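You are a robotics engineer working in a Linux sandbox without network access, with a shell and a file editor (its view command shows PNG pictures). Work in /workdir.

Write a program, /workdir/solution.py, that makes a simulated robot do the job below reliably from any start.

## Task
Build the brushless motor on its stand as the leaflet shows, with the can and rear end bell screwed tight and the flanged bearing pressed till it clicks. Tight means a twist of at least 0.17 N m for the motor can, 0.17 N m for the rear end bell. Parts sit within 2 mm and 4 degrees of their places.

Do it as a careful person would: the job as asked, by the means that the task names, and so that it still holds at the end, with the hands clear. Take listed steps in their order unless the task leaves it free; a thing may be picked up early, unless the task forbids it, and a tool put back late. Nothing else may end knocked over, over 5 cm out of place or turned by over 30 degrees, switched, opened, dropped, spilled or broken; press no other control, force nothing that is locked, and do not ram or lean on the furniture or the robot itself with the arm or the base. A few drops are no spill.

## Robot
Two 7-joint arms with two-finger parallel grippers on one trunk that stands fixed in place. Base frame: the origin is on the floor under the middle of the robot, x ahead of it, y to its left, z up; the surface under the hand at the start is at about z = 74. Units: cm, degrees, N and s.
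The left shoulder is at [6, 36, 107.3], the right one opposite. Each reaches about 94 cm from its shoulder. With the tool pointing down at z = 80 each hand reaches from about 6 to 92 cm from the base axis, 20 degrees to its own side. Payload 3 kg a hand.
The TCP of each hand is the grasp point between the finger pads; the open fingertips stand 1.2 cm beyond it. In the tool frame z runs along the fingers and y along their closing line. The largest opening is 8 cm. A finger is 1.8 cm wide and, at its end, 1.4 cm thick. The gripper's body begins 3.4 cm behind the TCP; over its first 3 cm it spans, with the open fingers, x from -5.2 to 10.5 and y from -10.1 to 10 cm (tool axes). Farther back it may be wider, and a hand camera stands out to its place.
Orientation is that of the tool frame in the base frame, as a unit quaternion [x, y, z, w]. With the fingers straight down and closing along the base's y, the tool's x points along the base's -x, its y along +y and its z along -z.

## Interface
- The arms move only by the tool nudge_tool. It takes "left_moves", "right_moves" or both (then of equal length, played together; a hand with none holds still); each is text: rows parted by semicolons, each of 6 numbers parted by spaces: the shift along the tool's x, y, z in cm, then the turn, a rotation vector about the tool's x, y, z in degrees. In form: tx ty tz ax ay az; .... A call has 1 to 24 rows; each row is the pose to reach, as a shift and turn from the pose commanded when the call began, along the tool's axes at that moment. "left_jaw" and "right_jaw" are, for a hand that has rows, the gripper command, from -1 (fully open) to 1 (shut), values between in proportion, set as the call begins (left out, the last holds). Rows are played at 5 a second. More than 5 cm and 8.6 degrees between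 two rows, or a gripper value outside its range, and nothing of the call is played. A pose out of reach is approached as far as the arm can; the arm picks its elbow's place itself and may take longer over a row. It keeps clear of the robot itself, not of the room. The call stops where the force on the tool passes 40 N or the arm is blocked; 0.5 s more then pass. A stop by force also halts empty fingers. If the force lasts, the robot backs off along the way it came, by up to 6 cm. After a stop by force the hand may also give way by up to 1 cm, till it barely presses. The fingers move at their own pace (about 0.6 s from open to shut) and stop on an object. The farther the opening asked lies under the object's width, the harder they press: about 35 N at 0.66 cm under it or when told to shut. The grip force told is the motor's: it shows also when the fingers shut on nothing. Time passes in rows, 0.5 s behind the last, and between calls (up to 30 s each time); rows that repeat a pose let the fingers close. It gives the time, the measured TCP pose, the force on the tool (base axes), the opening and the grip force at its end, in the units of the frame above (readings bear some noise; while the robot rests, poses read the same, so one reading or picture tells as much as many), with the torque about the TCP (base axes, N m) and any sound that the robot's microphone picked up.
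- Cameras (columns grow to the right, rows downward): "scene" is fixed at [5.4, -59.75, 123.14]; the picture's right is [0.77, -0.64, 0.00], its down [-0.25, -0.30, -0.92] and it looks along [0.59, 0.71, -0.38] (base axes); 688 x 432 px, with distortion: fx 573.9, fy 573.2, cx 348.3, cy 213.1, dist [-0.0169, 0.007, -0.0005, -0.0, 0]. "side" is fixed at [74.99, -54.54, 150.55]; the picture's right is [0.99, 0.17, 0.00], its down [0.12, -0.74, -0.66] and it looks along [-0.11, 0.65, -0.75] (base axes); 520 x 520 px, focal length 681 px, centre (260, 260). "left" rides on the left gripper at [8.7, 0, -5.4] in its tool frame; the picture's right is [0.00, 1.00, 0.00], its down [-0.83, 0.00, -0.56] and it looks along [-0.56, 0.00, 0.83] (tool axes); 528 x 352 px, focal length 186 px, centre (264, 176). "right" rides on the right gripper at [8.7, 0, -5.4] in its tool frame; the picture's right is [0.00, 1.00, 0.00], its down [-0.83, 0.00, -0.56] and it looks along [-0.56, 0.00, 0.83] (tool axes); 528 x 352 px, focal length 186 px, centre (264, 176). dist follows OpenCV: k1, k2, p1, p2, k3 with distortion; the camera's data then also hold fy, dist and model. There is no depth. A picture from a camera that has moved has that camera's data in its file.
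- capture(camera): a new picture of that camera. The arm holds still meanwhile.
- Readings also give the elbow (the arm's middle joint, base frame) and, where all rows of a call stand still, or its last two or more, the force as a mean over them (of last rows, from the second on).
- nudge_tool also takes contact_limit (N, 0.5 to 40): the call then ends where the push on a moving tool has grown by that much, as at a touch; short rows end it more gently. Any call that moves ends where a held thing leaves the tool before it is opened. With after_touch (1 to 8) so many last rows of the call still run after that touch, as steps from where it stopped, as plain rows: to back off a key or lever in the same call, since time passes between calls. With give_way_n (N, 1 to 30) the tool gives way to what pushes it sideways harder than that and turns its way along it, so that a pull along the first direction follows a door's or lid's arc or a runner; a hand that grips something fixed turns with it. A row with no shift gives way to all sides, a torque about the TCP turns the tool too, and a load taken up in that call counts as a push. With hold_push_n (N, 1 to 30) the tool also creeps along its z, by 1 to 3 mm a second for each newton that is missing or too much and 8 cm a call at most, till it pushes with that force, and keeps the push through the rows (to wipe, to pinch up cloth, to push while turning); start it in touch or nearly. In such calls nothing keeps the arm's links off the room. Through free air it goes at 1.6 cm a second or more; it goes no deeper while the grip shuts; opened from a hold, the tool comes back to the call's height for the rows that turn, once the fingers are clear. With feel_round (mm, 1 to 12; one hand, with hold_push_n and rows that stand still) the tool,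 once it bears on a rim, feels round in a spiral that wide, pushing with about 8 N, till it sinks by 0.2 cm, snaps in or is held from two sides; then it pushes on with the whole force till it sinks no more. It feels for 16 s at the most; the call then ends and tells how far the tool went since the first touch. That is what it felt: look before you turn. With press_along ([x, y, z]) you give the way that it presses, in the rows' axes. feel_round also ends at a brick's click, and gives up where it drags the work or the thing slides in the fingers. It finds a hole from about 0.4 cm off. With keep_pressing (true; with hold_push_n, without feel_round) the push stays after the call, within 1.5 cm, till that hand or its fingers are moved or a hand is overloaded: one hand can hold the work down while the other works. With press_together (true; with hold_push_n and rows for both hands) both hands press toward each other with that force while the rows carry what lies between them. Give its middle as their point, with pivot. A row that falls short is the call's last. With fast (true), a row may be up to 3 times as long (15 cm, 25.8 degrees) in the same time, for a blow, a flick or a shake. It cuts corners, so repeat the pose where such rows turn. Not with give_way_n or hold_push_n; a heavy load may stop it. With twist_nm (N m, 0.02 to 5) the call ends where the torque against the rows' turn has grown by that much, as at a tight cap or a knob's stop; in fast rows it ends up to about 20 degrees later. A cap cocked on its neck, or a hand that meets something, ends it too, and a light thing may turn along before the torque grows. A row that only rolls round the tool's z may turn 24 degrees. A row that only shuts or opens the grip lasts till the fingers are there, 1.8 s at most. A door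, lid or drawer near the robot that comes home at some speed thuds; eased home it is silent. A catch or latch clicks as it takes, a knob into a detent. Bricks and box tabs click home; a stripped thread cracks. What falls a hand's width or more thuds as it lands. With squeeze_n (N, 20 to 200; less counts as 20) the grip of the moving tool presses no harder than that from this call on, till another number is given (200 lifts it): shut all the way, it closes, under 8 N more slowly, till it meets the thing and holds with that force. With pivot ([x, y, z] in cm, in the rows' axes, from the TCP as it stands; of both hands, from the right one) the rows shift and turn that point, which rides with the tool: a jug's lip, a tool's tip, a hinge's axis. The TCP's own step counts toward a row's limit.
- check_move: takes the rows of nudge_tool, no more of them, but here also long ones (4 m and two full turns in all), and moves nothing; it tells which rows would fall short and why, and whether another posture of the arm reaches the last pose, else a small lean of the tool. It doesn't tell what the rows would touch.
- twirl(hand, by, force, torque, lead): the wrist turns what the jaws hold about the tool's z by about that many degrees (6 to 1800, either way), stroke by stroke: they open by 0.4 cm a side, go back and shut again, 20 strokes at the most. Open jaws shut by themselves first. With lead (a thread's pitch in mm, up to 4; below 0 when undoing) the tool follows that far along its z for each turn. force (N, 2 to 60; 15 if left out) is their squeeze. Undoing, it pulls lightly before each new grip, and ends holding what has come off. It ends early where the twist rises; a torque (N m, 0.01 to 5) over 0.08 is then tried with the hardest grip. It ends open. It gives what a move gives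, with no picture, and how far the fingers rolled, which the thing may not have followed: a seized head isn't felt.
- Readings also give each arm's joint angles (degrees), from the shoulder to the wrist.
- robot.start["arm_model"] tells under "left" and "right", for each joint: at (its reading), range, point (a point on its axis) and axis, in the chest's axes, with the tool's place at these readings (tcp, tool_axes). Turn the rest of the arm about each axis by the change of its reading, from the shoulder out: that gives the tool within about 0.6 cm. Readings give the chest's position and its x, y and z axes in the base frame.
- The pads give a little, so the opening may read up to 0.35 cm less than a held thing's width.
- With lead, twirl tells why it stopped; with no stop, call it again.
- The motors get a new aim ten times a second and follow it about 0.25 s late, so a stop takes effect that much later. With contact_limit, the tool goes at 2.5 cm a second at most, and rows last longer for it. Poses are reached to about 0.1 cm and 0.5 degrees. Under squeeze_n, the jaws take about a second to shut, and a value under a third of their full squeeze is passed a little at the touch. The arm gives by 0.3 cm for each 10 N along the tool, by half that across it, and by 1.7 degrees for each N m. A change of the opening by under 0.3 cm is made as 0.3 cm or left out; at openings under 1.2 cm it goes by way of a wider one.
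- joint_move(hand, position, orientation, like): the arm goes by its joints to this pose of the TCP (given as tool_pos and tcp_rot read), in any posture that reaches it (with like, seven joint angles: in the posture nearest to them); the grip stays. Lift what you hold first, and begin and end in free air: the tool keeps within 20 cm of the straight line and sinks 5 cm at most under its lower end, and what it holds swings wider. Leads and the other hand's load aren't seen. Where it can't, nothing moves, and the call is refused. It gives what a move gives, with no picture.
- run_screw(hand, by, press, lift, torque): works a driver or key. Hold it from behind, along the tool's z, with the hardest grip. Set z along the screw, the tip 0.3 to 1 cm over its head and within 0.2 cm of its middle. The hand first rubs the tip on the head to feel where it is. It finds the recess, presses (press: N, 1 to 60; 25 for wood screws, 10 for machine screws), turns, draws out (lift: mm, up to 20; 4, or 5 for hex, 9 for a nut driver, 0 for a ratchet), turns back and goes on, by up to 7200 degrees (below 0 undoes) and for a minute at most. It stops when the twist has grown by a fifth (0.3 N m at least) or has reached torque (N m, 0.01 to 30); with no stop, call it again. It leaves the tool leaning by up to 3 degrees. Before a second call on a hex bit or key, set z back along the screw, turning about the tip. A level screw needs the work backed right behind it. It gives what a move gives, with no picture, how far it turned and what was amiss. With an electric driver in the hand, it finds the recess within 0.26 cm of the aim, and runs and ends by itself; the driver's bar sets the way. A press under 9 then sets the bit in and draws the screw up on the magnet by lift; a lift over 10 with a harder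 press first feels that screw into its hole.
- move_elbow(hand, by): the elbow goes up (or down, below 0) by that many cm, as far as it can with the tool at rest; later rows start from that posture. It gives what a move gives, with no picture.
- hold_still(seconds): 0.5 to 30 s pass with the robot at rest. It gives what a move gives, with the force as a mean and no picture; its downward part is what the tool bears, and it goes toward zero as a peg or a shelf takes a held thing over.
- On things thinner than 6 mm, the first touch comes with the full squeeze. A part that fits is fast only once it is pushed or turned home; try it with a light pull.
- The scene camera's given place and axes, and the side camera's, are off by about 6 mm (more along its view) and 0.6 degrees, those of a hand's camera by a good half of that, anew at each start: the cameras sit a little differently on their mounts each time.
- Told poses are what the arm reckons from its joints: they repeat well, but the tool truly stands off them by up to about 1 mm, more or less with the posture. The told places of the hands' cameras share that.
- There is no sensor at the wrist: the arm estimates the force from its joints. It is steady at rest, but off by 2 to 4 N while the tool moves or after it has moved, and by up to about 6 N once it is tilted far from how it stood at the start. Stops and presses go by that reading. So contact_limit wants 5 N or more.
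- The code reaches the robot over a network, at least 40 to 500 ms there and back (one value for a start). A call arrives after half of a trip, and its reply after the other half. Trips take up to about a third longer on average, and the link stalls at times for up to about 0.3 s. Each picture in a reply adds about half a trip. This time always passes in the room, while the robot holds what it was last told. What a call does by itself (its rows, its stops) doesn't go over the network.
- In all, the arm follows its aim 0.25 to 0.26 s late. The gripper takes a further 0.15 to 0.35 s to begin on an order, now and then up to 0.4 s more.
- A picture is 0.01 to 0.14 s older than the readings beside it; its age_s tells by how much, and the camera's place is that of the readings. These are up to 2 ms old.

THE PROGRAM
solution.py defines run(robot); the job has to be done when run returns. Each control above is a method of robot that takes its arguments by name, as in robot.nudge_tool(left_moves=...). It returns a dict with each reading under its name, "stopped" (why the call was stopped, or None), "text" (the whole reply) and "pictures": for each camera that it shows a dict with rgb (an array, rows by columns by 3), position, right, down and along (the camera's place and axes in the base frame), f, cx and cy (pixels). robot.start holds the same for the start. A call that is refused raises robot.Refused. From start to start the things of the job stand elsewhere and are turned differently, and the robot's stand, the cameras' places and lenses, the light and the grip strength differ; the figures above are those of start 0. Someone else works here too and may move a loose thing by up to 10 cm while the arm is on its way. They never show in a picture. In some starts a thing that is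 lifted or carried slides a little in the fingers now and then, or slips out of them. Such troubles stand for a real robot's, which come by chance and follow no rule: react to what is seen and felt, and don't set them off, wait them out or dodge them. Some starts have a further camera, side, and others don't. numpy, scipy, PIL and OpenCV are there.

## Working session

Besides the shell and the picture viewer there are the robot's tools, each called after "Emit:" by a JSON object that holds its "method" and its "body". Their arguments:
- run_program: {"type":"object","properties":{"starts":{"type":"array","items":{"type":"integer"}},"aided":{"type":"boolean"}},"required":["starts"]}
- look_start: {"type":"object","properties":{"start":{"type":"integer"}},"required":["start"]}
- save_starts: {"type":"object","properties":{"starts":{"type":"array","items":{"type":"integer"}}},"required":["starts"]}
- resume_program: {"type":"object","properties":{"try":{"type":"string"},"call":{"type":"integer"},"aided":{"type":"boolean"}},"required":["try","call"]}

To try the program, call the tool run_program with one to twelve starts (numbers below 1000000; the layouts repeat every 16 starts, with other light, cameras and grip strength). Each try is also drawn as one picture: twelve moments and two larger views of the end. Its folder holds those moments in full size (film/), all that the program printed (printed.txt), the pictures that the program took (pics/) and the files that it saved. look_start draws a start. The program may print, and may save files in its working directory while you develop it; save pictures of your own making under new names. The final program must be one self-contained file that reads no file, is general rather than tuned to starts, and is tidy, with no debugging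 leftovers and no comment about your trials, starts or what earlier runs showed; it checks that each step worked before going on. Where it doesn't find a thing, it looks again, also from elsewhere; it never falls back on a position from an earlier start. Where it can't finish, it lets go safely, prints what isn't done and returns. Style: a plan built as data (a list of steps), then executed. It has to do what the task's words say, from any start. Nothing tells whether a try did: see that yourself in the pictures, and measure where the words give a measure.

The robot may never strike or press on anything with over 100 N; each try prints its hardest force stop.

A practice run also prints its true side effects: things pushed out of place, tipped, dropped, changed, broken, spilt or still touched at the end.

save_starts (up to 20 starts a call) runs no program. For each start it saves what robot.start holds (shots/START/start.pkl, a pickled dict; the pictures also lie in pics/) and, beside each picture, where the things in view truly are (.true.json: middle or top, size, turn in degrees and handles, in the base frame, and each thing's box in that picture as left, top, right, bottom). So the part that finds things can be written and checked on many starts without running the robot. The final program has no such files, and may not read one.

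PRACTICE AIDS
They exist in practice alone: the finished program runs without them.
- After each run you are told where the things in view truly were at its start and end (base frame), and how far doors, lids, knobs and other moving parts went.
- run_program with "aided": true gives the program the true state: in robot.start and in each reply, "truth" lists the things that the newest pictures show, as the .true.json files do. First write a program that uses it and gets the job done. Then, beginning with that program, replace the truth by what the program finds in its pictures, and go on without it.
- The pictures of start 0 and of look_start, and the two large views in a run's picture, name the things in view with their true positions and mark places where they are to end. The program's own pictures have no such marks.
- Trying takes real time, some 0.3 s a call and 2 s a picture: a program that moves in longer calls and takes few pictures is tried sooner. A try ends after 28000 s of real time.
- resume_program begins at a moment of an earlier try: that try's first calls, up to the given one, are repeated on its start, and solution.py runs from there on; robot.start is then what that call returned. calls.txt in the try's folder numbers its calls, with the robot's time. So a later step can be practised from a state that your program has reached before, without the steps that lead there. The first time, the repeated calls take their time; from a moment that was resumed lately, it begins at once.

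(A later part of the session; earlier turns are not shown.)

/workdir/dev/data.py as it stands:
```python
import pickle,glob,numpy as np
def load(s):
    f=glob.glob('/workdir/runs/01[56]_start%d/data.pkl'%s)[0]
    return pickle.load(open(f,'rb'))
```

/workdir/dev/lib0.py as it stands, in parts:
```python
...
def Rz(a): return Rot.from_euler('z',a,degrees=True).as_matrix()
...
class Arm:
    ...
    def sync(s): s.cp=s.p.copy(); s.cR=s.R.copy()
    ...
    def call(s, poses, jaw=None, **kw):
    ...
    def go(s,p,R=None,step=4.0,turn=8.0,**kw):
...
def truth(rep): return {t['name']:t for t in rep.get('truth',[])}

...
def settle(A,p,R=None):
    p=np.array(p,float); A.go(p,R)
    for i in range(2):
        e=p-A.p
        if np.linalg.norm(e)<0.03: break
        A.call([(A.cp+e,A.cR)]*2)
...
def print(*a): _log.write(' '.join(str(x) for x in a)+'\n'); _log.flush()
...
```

```bash
cd /workdir && python -c "
import pickle,cv2,numpy as np
d=pickle.load(open('runs/018_start1/data.pkl','rb'))
for v in d['views']:
    t={x['name']:x for x in v['truth']}
    print(v['tag'],v['read']['time'],t.get('stator',{}).get('centre'),[ (t[n]['centre'],t[n]['tilt']) for n in t if v['tag'].startswith(n)])
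V=[v for v in d['views'] if v['tag'].endswith(('held','above','stator at'))][:9]
cv2.imwrite('v/a.png',np.vstack([np.hstack([v['pic']['rgb'] for v in V[i:i+3]]) for i in (0,3,6)])[:,:,::-1])
"
```

```text
stand ring 7.0 [39.0, -12.6, 77.2] []
stand ring 10.1 [39.0, -12.6, 77.2] []
stand ring 13.2 [39.0, -12.6, 77.2] []
front end bell at 24.2 [39.0, -12.6, 77.2] [([48.9, 14.2, 75.6], 0)]
front end bell held 26.4 [39.0, -12.6, 77.2] [([48.9, 14.2, 75.7], 1)]
front end bell above 72.4 [39.0, -12.6, 77.2] [([58.1, 0.5, 80.1], 2)]
front end bell down 74.4 [39.0, -12.6, 77.2] [([58.1, 0.5, 79.0], 2)]
front end bell ring 79.1 [39.0, -12.6, 77.2] [([58.1, 0.6, 78.8], 0)]
front end bell ring 82.2 [39.0, -12.6, 77.2] [([58.1, 0.6, 78.8], 0)]
front end bell ring 85.3 [39.0, -12.6, 77.2] [([58.1, 0.6, 78.8], 0)]
large bearing at 97.1 [39.0, -12.6, 77.2] [([54.9, 10.7, 75.7], 0)]
large bearing held 99.2 [39.0, -12.6, 77.2] [([54.9, 10.7, 75.8], 3)]
large bearing above 133.6 [39.0, -12.6, 77.2] [([58.1, 0.6, 80.7], 8)]
large bearing down 135.5 [39.0, -12.6, 77.2] [([58.1, 0.5, 79.9], 8)]
large bearing ring 141.0 [39.0, -12.6, 77.2] [([58.1, 0.6, 79.5], 0)]
large bearing ring 144.1 [39.0, -12.6, 77.2] [([58.1, 0.6, 79.5], 0)]
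large bearing ring 147.2 [39.0, -12.6, 77.2] [([58.1, 0.6, 79.5], 0)]
rotor at 158.8 [39.0, -12.6, 77.2] [([45.5, 3.1, 79.8], 0)]
rotor held 161.2 [39.0, -12.6, 77.2] [([45.5, 3.1, 79.8], 0)]
rotor above 202.9 [39.0, -12.6, 77.2] [([58.2, 0.5, 85.4], 1)]
rotor down 207.3 [39.0, -12.6, 77.2] [([58.1, 0.6, 81.6], 1)]
rotor ring 213.2 [39.0, -12.6, 77.2] [([58.1, 0.5, 81.6], 0)]
rotor ring 216.3 [39.0, -12.6, 77.2] [([58.1, 0.5, 81.6], 0)]
rotor ring 219.4 [39.0, -12.6, 77.2] [([58.1, 0.5, 81.6], 0)]
stator at 230.9 [37.2, -7.2, 77.2] [([37.2, -7.2, 77.2], 0)]
stator held 233.8 [37.2, -7.1, 77.2] [([37.2, -7.1, 77.2], 0)]
stator above 264.5 [37.2, -7.1, 77.2] [([37.2, -7.1, 77.2], 0)]
stator down 267.0 [37.2, -7.1, 77.2] [([37.2, -7.1, 77.2], 0)]
stator ring 272.3 [37.2, -7.1, 77.2] [([37.2, -7.1, 77.2], 0)]
stator ring 275.4 [37.2, -7.1, 77.2] [([37.2, -7.1, 77.2], 0)]
stator ring 278.4 [37.2, -7.1, 77.2] [([37.2, -7.1, 77.2], 0)]
```

View /workdir/v/a.png

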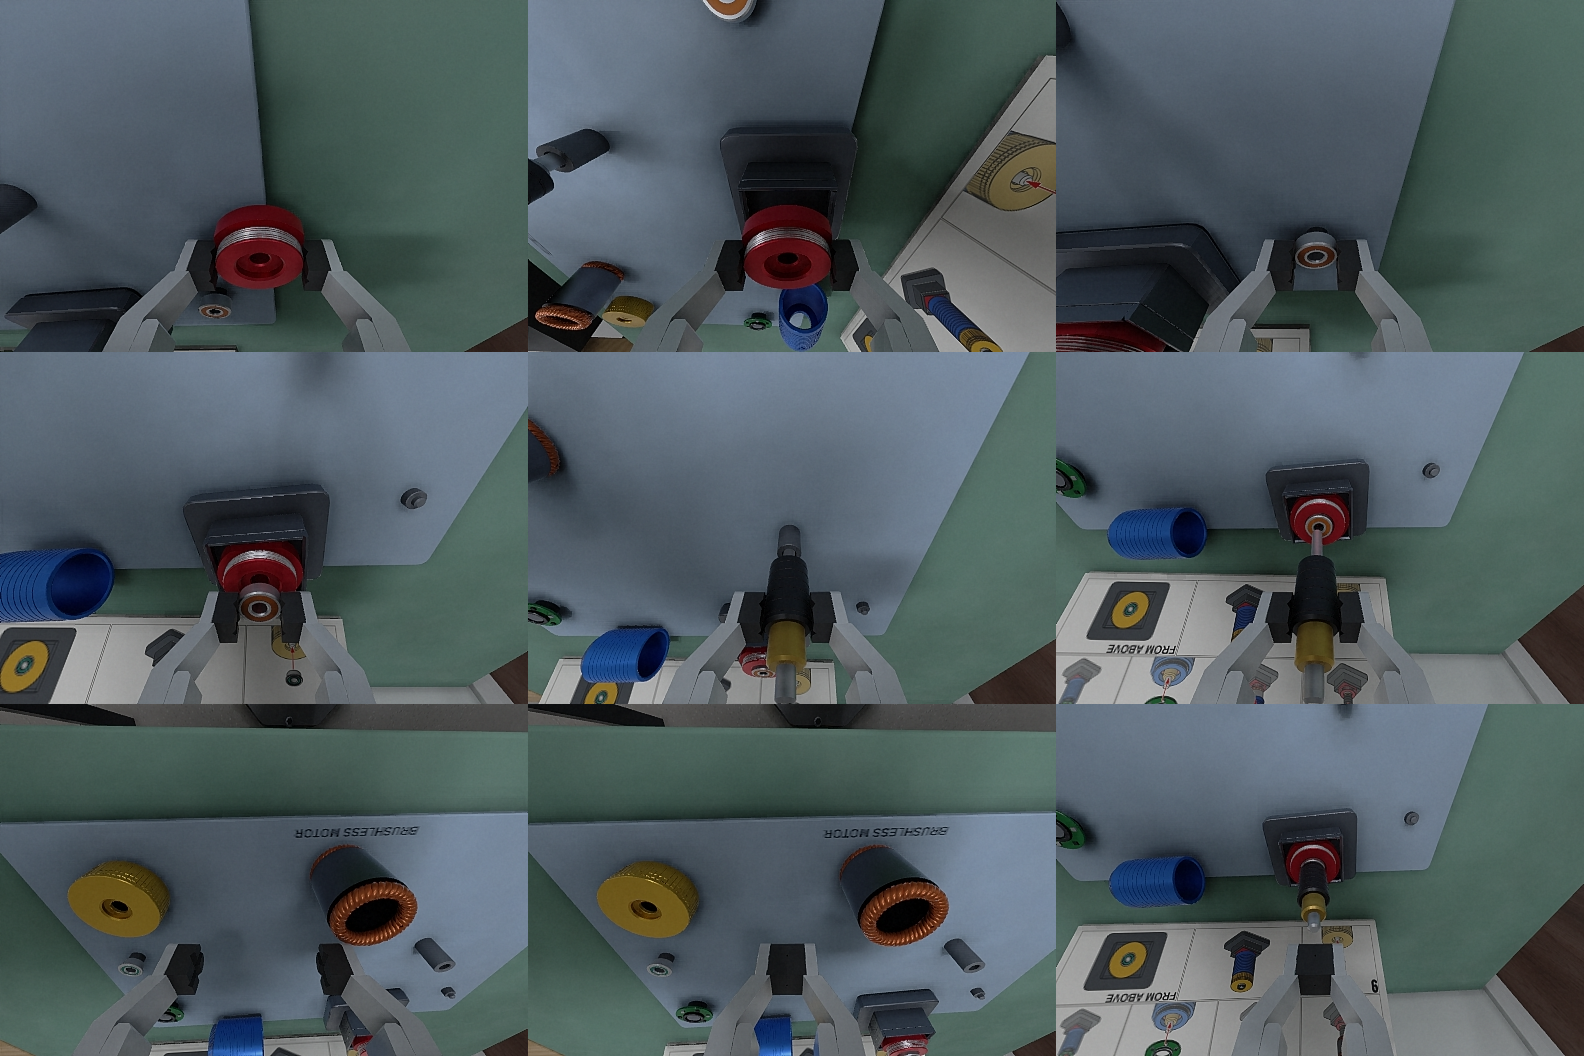

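```bash
cd /workdir && grep -n -E ' (72\.[3-9]|73\.[0-2]|133\.[5-9]|134\.[0-5]|20[23]\.[0-9]|219\.[0-9]|220\.[0-9]) s' runs/018_start1/calls.txt
cat > dev/e13.py <<'E'
def run(robot):
    A=Arm(robot,'right'); S=np.array([58.1,0.6,0]); n=NAME
    def rel(n):
        t=truth(A.rep).get(n)
        return '' if t is None else '%s tilt %s yaw %s'%((np.array(t['centre'])-S).round(2),t['tilt'],t['yaw'])
    R0=A.cR.copy()
    for o,dy,push,wide in TESTS:
        d=np.array([*o,0])
        settle(A,S+d+[0,0,ZA],Rz(dy)@R0)
        rep=A.go(S+d+[0,0,ZF-0.3],step=0.25,contact_limit=6); t=rep['time']
        print(n,o,dy,'touch: above final by %.2f'%(A.p[2]-ZF),'tcp',(A.p-S)[:2].round(2),rel(n))
        rep=A.call([(A.cp,A.cR)]*3,hold_push_n=push,feel_round=wide); A.sync()
        print('   felt: above final by %.2f'%(A.p[2]-ZF),'tcp',(A.p-S)[:2].round(2),'f',A.f,rel(n),'dt %.1f'%(rep['time']-t),rep['stopped'],[rel(k) for k in OTHERS])
        A.go([A.cp[0],A.cp[1],ZA],step=1)
E
(cat dev/lib0.py; echo "NAME='front end bell'; ZA=81; ZF=79.87; OTHERS=['motor stand']; TESTS=[((.2,0),0,8,4),((0,.2),0,8,4),((-.2,.2),0,8,4),((.1,-.1),2,8,3),((0,0),5,8,3),((0,0),0,8,3)]"; cat dev/e13.py) > solution.py
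```

```text
60:60 72.4 s nudge_tool
61:61 72.4 s capture
114:114 133.6 s nudge_tool
115:115 133.7 s capture
171:171 202.9 s nudge_tool
172:172 203.0 s capture
182:182 219.4 s nudge_tool
183:183 219.4 s capture
```

Emit:
{"method": "resume_program", "body": {"try": "018_start1", "call": 60, "aided": true}}

```text
start 1: the program ran to its end; ended at 153 s after 33 calls; force stops 0; side effects: motor front bell is still touched; picture: runs/019_start1/film.png
truly, at the start (base frame, cm): motor stand middle [58.1, 0.6, 76.7], turned 95.0 degrees; front end bell middle [48.9, 14.2, 75.6], turned 177.0 degrees; large bearing middle [54.9, 10.7, 75.7], turned -89.0 degrees; rotor middle [45.5, 3.1, 79.8], turned -89.0 degrees; stator middle [39.0, -12.6, 77.2], turned 52.0 degrees; sensor board middle [55.5, -23.3, 75.9], turned -89.0 degrees; motor can middle [60.4, -15.4, 77.3], turned -1.0 degrees; rear end bell middle [38.7, -21.2, 75.7], turned -127.0 degrees; flanged bearing middle [46.0, -23.4, 75.7], turned -89.0 degrees; blue parts board middle [47.7, -6.4, 75.6], turned -89.0 degrees; motor leaflet middle [79.5, -11.4, 87.3], turned -91.0 degrees
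truly, at the end (base frame, cm): motor stand middle [57.9, 0.3, 76.7], turned 95.0 degrees; front end bell middle [57.9, 0.3, 80.2], turned 96.0 degrees; large bearing middle [54.9, 10.8, 75.7], turned -89.0 degrees; rotor middle [45.5, 3.1, 79.8], turned -89.0 degrees; stator middle [39.0, -12.6, 77.2], turned 52.0 degrees; sensor board middle [55.5, -23.2, 75.9], turned -89.0 degrees; motor can middle [60.7, -15.4, 77.3], turned 3.0 degrees; rear end bell middle [38.7, -21.2, 75.7], turned -127.0 degrees; flanged bearing middle [46.0, -23.4, 75.7], turned -89.0 degrees; blue parts board middle [47.7, -6.4, 75.6], turned -89.0 degrees; motor leaflet middle [79.5, -11.4, 87.3], turned -91.0 degrees
```

```bash
cd /workdir && cat runs/019_start1/log.txt | grep -v '^   > stopped in row.*TOUCH' | cut -c1-420; (cat dev/lib0.py; echo "NAME='rotor'; ZA=87.6; ZF=83.78; OTHERS=['large bearing']; TESTS=[((.2,0),0,6,3),((0,-.2),0,6,3),((-.2,.2),0,6,4),((-.12,-.12),0,4,2),((0,0),0,6,3)]"; cat dev/e13.py) > solution.py
```

```text
front end bell (0.2, 0) 0 touch: above final by 0.49 tcp [0.21 0.04] [ 0.2  0.  79.4] tilt 2 yaw 95.0
   > the right tool went since the first touch: [-0.21, -0.1, -0.45] | stopped in row 3 (right hand): it sank and bears again, or is held from two sides; the commanded pose is now the measured one
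   felt: above final by -0.01 tcp [-0.02 -0.07] f [ 2.   1.4 -1.6] [ 0.  -0.1 79. ] tilt 1 yaw 95.0 dt 7.5 stopped in row 3 (right hand): it sank and bears again, or is held from two sides; the commanded pose is now the measured one ['[-0.1 -0.1 76.7] tilt 0 yaw 95.0']
front end bell (0, 0.2) 0 touch: above final by 0.40 tcp [0.02 0.15] [ 0.   0.1 79.4] tilt 1 yaw 95.0
   > the right tool went since the first touch: [-0.04, -0.25, -0.37] | stopped in row 3 (right hand): it sank and bears again, or is held from two sides; the commanded pose is now the measured one
   felt: above final by -0.02 tcp [ 0.   -0.11] f [ 2.6 -1.5  0.7] [ 0.  -0.2 79. ] tilt 1 yaw 96.0 dt 8.7 stopped in row 3 (right hand): it sank and bears again, or is held from two sides; the commanded pose is now the measured one ['[-0.1 -0.2 76.7] tilt 0 yaw 95.0']
front end bell (-0.2, 0.2) 0 touch: above final by 0.37 tcp [-0.14  0.27] [-0.2  0.2 79.4] tilt 3 yaw 95.0
   > the right tool went since the first touch: [0.06, -0.35, -0.28] | stopped in row 3 (right hand): it sank and bears again, or is held from two sides; the commanded pose is now the measured one
   felt: above final by 0.01 tcp [-0.06 -0.09] f [ 1.4 -1.4  0.3] [-0.1 -0.2 79. ] tilt 5 yaw 95.0 dt 9.9 stopped in row 3 (right hand): it sank and bears again, or is held from two sides; the commanded pose is now the measured one ['[-0.1 -0.2 76.7] tilt 0 yaw 95.0']
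front end bell (0.1, -0.1) 2 touch: above final by 0.50 tcp [ 0.11 -0.05] [ 0.1 -0.2 79.5] tilt 4 yaw 97.0
   > the right tool went since the first touch: [-0.23, -0.06, -0.5] | stopped in row 3 (right hand): it sank and bears again, or is held from two sides; the commanded pose is now the measured one
   felt: above final by -0.01 tcp [-0.07 -0.09] f [-0.1 -0.8 -0.7] [-0.1 -0.2 79. ] tilt 4 yaw 97.0 dt 4.1 stopped in row 3 (right hand): it sank and bears again, or is held from two sides; the commanded pose is now the measured one ['[-0.1 -0.2 76.7] tilt 0 yaw 95.0']
front end bell (0, 0) 5 touch: above final by 0.47 tcp [0.06 0.01] [ 0.  -0.1 79.5] tilt 4 yaw 100.0
   > the right tool went since the first touch: [-0.29, -0.25, -0.45] | stopped in row 3 (right hand): it sank and bears again, or is held from two sides; the commanded pose is now the measured one
   felt: above final by -0.02 tcp [-0.19 -0.23] f [ 0.5  0.5 -0.3] [-0.2 -0.3 79. ] tilt 2 yaw 97.0 dt 12.8 stopped in row 3 (right hand): it sank and bears again, or is held from two sides; the commanded pose is now the measured one ['[-0.2 -0.3 76.7] tilt 0 yaw 95.0']
front end bell (0, 0) 0 touch: above final by 0.42 tcp [0.09 0.08] [ 0.   0.  79.5] tilt 2 yaw 95.0
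   > the right tool went since the first touch: [-0.28, -0.35, -0.4] | stopped in row 3 (right hand): it sank and bears again, or is held from two sides; the commanded pose is now the measured one
   felt: above final by -0.01 tcp [-0.18 -0.28] f [-0.2 -0.4 -0.4] [-0.2 -0.4 79.1] tilt 2 yaw 96.0 dt 8.9 stopped in row 3 (right hand): it sank and bears again, or is held from two sides; the commanded pose is now the measured one ['[-0.2 -0.3 76.7] tilt 0 yaw 95.0']
```

Emit:
{"method": "resume_program", "body": {"try": "018_start1", "call": 171, "aided": true}}

```text
start 1: the program ran to its end; ended at 280 s after 29 calls; force stops 0; side effects: motor rotor is still touched; picture: runs/020_start1/film.png
truly, at the start (base frame, cm): motor stand middle [58.1, 0.6, 76.7], turned 95.0 degrees; front end bell middle [48.9, 14.2, 75.6], turned 177.0 degrees; large bearing middle [54.9, 10.7, 75.7], turned -89.0 degrees; rotor middle [45.5, 3.1, 79.8], turned -89.0 degrees; stator middle [39.0, -12.6, 77.2], turned 52.0 degrees; sensor board middle [55.5, -23.3, 75.9], turned -89.0 degrees; motor can middle [60.4, -15.4, 77.3], turned -1.0 degrees; rear end bell middle [38.7, -21.2, 75.7], turned -127.0 degrees; flanged bearing middle [46.0, -23.4, 75.7], turned -89.0 degrees; blue parts board middle [47.7, -6.4, 75.6], turned -89.0 degrees; motor leaflet middle [79.5, -11.4, 87.3], turned -91.0 degrees
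truly, at the end (base frame, cm): motor stand middle [58.1, 0.6, 76.7], turned 95.0 degrees; front end bell middle [58.1, 0.6, 78.8], turned 96.0 degrees; large bearing middle [58.1, 0.5, 79.5], turned -95.0 degrees; rotor middle [57.9, 0.6, 85.5], turned -84.0 degrees; stator middle [39.0, -12.6, 77.2], turned 52.0 degrees; sensor board middle [55.5, -23.3, 75.9], turned -89.0 degrees; motor can middle [60.7, -15.4, 77.3], turned 3.0 degrees; rear end bell middle [38.7, -21.2, 75.7], turned -127.0 degrees; flanged bearing middle [46.0, -23.4, 75.7], turned -89.0 degrees; blue parts board middle [47.7, -6.4, 75.6], turned -89.0 degrees; motor leaflet middle [79.5, -11.4, 87.3], turned -91.0 degrees
```

```bash
cd /workdir && cat runs/020_start1/log.txt | grep -v '^   > stopped in row.*TOUCH' | cut -c1-420
```

```text
rotor (0.2, 0) 0 touch: above final by 3.30 tcp [0.23 0.09] [ 0.3  0.  84.9] tilt 1 yaw -89.0
   > the right tool went since the first touch: [-0.31, 0.1, -3.32] | stopped in row 3 (right hand): it sank and bears again, or is held from two sides; the commanded pose is now the measured one
   felt: above final by -0.05 tcp [-0.09  0.2 ] f [ 1.  -1.4 -0.6] [ 0.   0.1 81.6] tilt 0 yaw -89.0 dt 7.0 stopped in row 3 (right hand): it sank and bears again, or is held from two sides; the commanded pose is now the measured one ['[ 0.   0.1 79.5] tilt 0 yaw -97.0']
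rotor (0, -0.2) 0 touch: above final by 3.26 tcp [ 0.08 -0.21] [ 0.1 -0.3 84.9] tilt 1 yaw -89.0
   > the right tool went since the first touch: [-0.11, 0.24, -3.32] | stopped in row 3 (right hand): it sank and bears again, or is held from two sides; the commanded pose is now the measured one
   felt: above final by -0.06 tcp [-0.05  0.02] f [ 1.  -0.3 -1.6] [ 0.  -0.1 81.6] tilt 0 yaw -89.0 dt 7.4 stopped in row 3 (right hand): it sank and bears again, or is held from two sides; the commanded pose is now the measured one ['[-0.1 -0.1 79.5] tilt 0 yaw -96.0']
rotor (-0.2, 0.2) 0 touch: above final by -0.08 tcp [-0.15  0.2 ] [-0.1  0.1 81.6] tilt 1 yaw -89.0
   > the right tool went since the first touch: [-0.31, 0.07, -0.02] | stopped in row 3 (right hand): it sank and bears again, or is held from two sides; the commanded pose is now the measured one
   felt: above final by -0.07 tcp [-0.47  0.27] f [ 2.7 -1.5  0.3] [-0.3  0.2 81.6] tilt 5 yaw -86.0 dt 8.8 stopped in row 3 (right hand): it sank and bears again, or is held from two sides; the commanded pose is now the measured one ['[-0.1  0.1 79.5] tilt 0 yaw -95.0']
rotor (-0.12, -0.12) 0 touch: above final by 3.19 tcp [-0.09 -0.08] [ 0.1 -0.2 84.9] tilt 5 yaw -86.0
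   > the right tool went since the first touch: [-0.2, 0.09, -3.29] | stopped in row 3 (right hand): it sank and bears again, or is held from two sides; the commanded pose is now the measured one
   felt: above final by -0.08 tcp [-0.32 -0.04] f [ 0.9  0.  -1.8] [-0.2 -0.1 81.6] tilt 3 yaw -86.0 dt 16.4 stopped in row 3 (right hand): it sank and bears again, or is held from two sides; the commanded pose is now the measured one ['[-0.1 -0.1 79.5] tilt 0 yaw -95.0']
rotor (0, 0) 0 touch: above final by 3.19 tcp [0.02 0.  ] [ 0.2 -0.1 84.9] tilt 3 yaw -85.0
   > the right tool went since the first touch: [-0.28, 0.07, -3.29] | stopped in row 3 (right hand): it sank and bears again, or is held from two sides; the commanded pose is now the measured one
   felt: above final by -0.11 tcp [-0.23  0.07] f [ 1.3 -0.3 -1.2] [-0.2  0.  81.6] tilt 2 yaw -84.0 dt 7.0 stopped in row 3 (right hand): it sank and bears again, or is held from two sides; the commanded pose is now the measured one ['[-0.1  0.  79.5] tilt 0 yaw -95.0']
```

```bash
cd /workdir && cat > dev/crops.py <<'E'
import pickle,cv2,numpy as np,sys
names=sys.argv[1:]
rows=[]
for n in names:
    r=[]
    for k in range(3):
        rep=pickle.load(open('runs/003_start1/%s%d.pkl'%(n,k),'rb')); pic=rep['pictures']['right']
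        t=[t for t in rep['truth'] if t['name']==n.replace('_',' ')][0]
        Rc=np.stack([pic['right'],pic['down'],pic['along']],1); q=(np.array(t['centre'])-pic['position'])@Rc
        c=np.array([264,176])+186.3*q[:2]/q[2]; h=186.3/q[2]*np.linalg.norm(t['size'])*0.5
        s=260/h; M=np.array([[s,0,260-s*c[0]],[0,s,260-s*c[1]]])
        im=cv2.warpAffine(pic['rgb'],M,(520,520),flags=cv2.INTER_CUBIC)
        r.append((255*(im/255.)**0.7).astype(np.uint8))
    rows.append(np.hstack(r))
cv2.imwrite('v/a.png',np.vstack(rows)[:,:,::-1])
E
python dev/crops.py motor_stand front_end_bell large_bearing; cp v/a.png v/b.png;  python dev/crops.py rotor stator motor_can; cp v/a.png v/c.png; python dev/crops.py sensor_board rear_end_bell flanged_bearing
```

```text
(no output)
```

View /workdir/v/b.png

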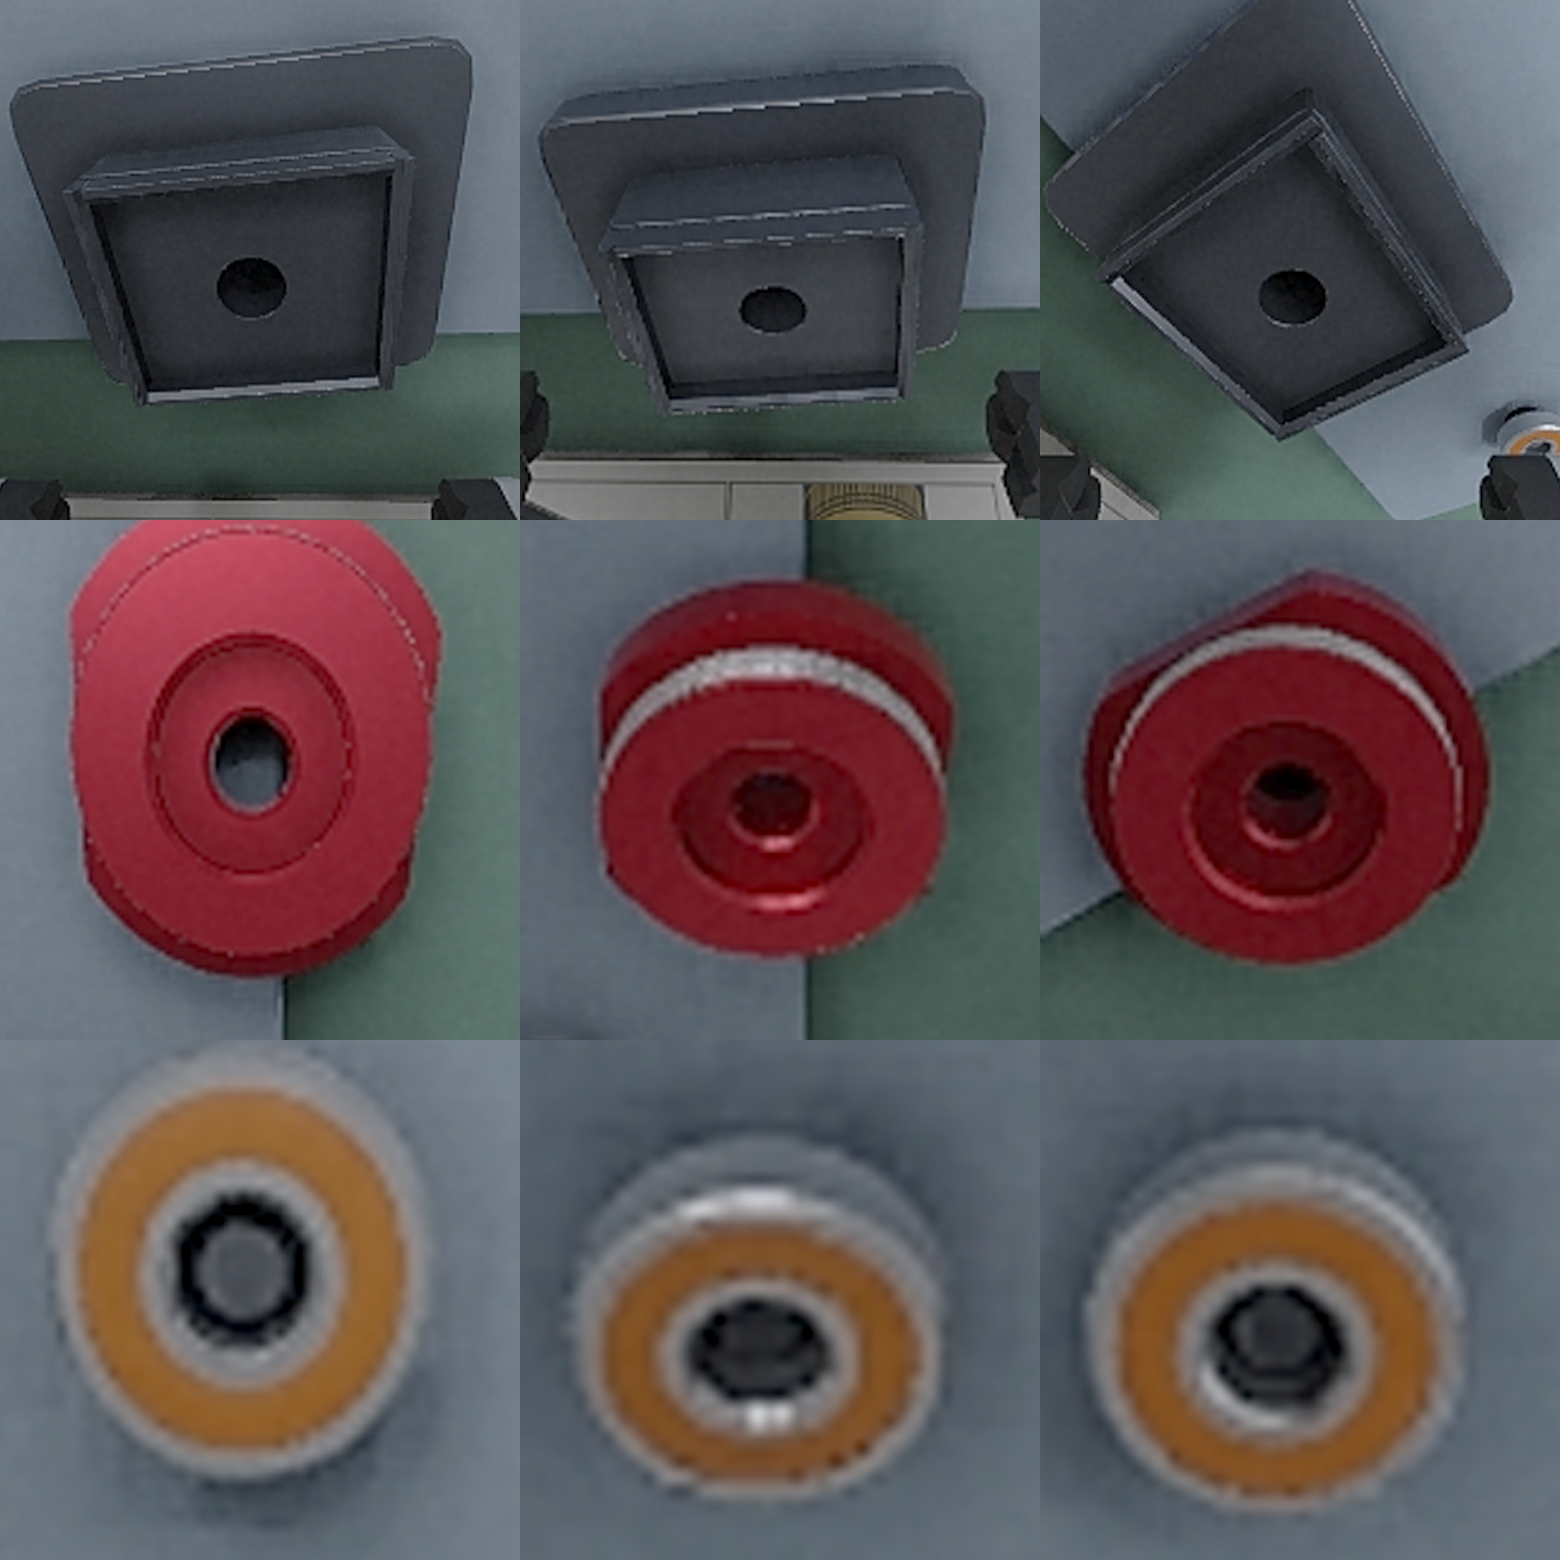

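View /workdir/v/c.png

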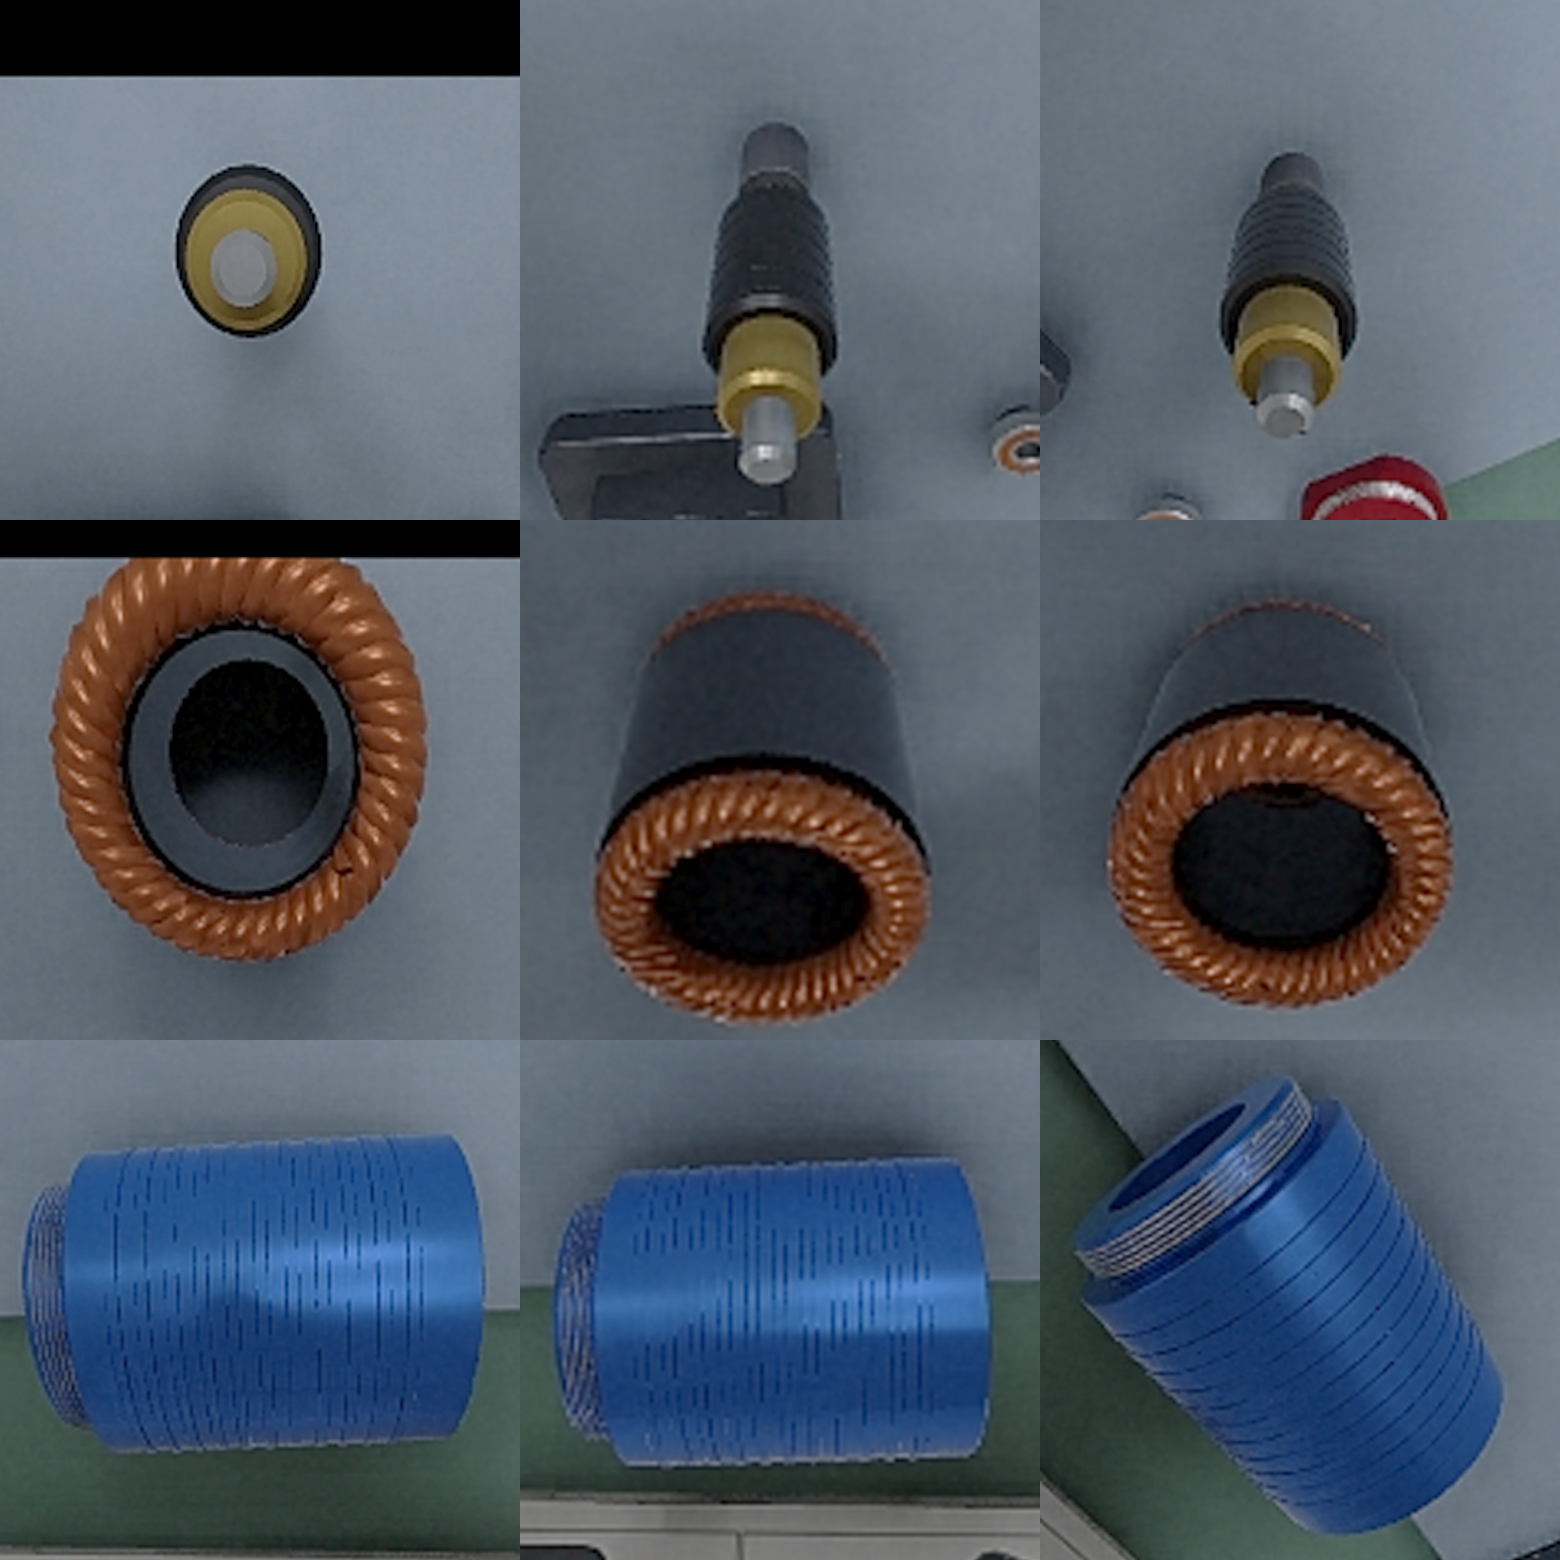

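View /workdir/v/a.png

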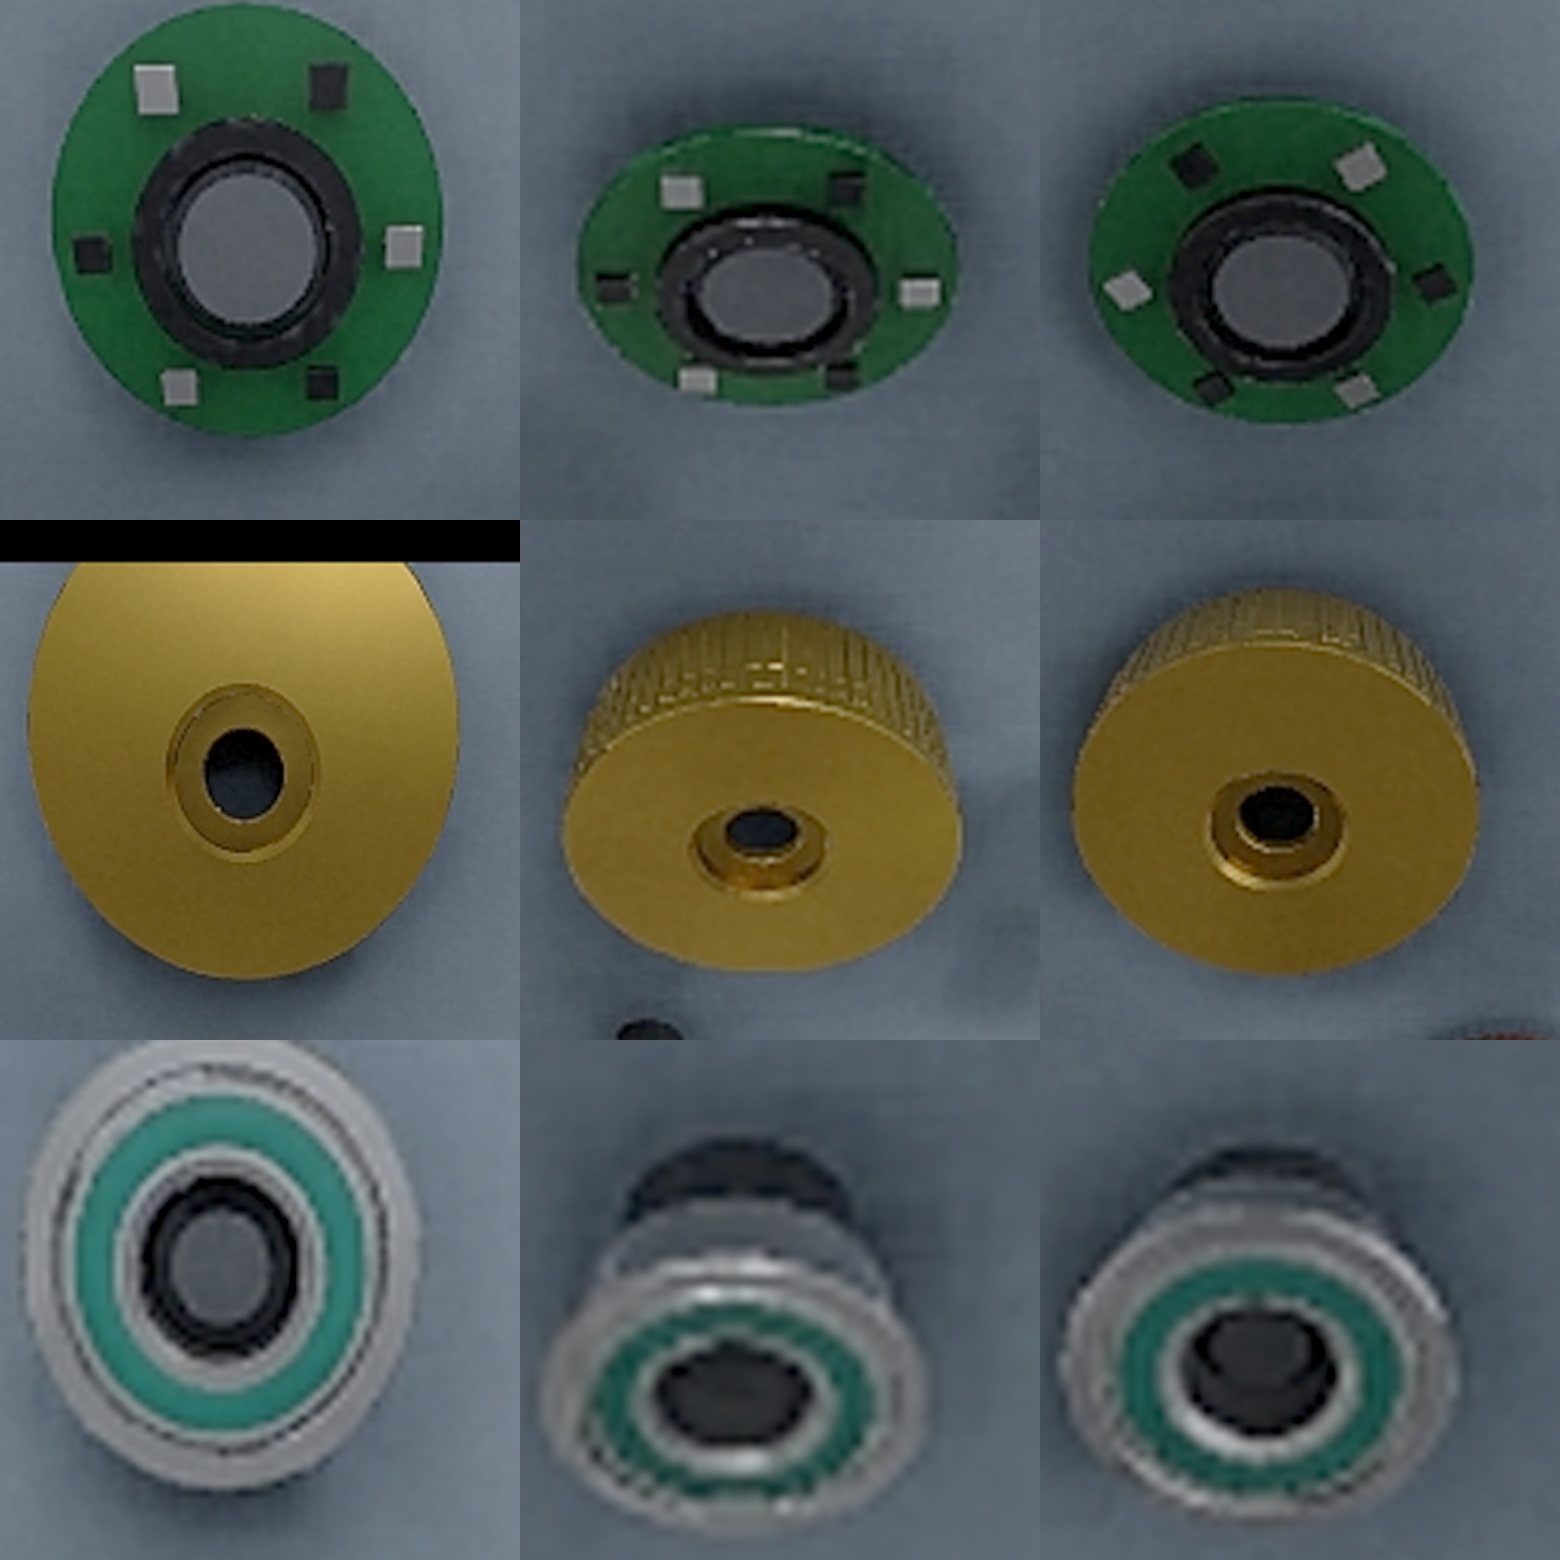

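```bash
mkdir -p /workdir/dev/src && cd /workdir/dev && python -c "
from data import *
import cv2
ims=[]
for s,k in ((0,5),(1,17),(6,6),(9,18)):
    d=load(s); v=d['views'][k]; im=v['pic']['rgb']
    c=cv2.resize(im[222:352,60:210],None,fx=5,fy=5,interpolation=cv2.INTER_CUBIC)
    ims.append((255*(c/255.)**0.7).astype(np.uint8))
cv2.imwrite('../v/a.png',np.vstack([np.hstack(ims[:2]),np.hstack(ims[2:])])[:,:,::-1])
print(d['start']['arm_model'])
"
```

```text
{'left': {'at': [15.25, -5.79, 4.58, 133.39, 0.61, 52.35, 19.53], 'range': [[-164.0, 164.0], [-99.0, 99.0], [-164.0, 164.0], [6.0, 174.0], [-164.0, 164.0], [-33.0, 179.0], [-209.0, 119.0]], 'point': [[6.0, 36.0, 0.0], [6.0, 36.0, 0.0], [2.92, 36.84, 31.44], [10.64, 34.05, 32.27], [44.04, 22.16, 15.36], [44.04, 22.16, 15.36], [52.35, 19.23, 4.67]], 'axis': [[0.0, 0.0, -1.0], [0.2631, 0.9648, 0.0], [0.0973, -0.0265, -0.9949], [0.3389, 0.9408, 0.0081], [-0.7469, 0.2638, 0.6104], [0.3328, 0.943, -0.0003], [-0.0005, 0.0005, 1.0]], 'slides': [False, False, False, False, False, False, False], 'tcp': [52.35, 19.22, -5.33], 'tool_axes': [[-1.0, -0.0016, -0.0005], [-0.0016, 1.0, -0.0005], [0.0005, -0.0005, -1.0]]}, 'right': {'at': [11.18, -8.02, 5.91, 123.82, 0.91, 64.12, 16.6], 'range': [[-164.0, 164.0], [-99.0, 99.0], [-164.0, 164.0], [6.0, 174.0], [-164.0, 164.0], [-33.0, 179.0], [-209.0, 119.0]], 'point': [[6.0, -36.0, 0.0], [6.0, -36.0, 0.0], [1.68, -36.85, 31.29], [9.48, -34.45, 32.44], [46.01, -23.4, 23.12], [46.01, -23.4, 23.12], [54.44, -20.88, 12.43]], 'axis': [[0.0, 0.0, 1.0], [-0.1938, 0.981, 0.0], [-0.1368, -0.027, 0.9902], [-0.2929, 0.956, -0.0144], [0.8624, 0.2576, -0.4359], [-0.2862, 0.9582, 0.0], [0.0006, 0.0002, -1.0]], 'slides': [False, False, False, False, False, False, False], 'tcp': [54.45, -20.87, 2.43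], 'tool_axes': [[-1.0, -0.0005, -0.0006], [-0.0005, 1.0, 0.0002], [0.0006, 0.0002, -1.0]]}}
```

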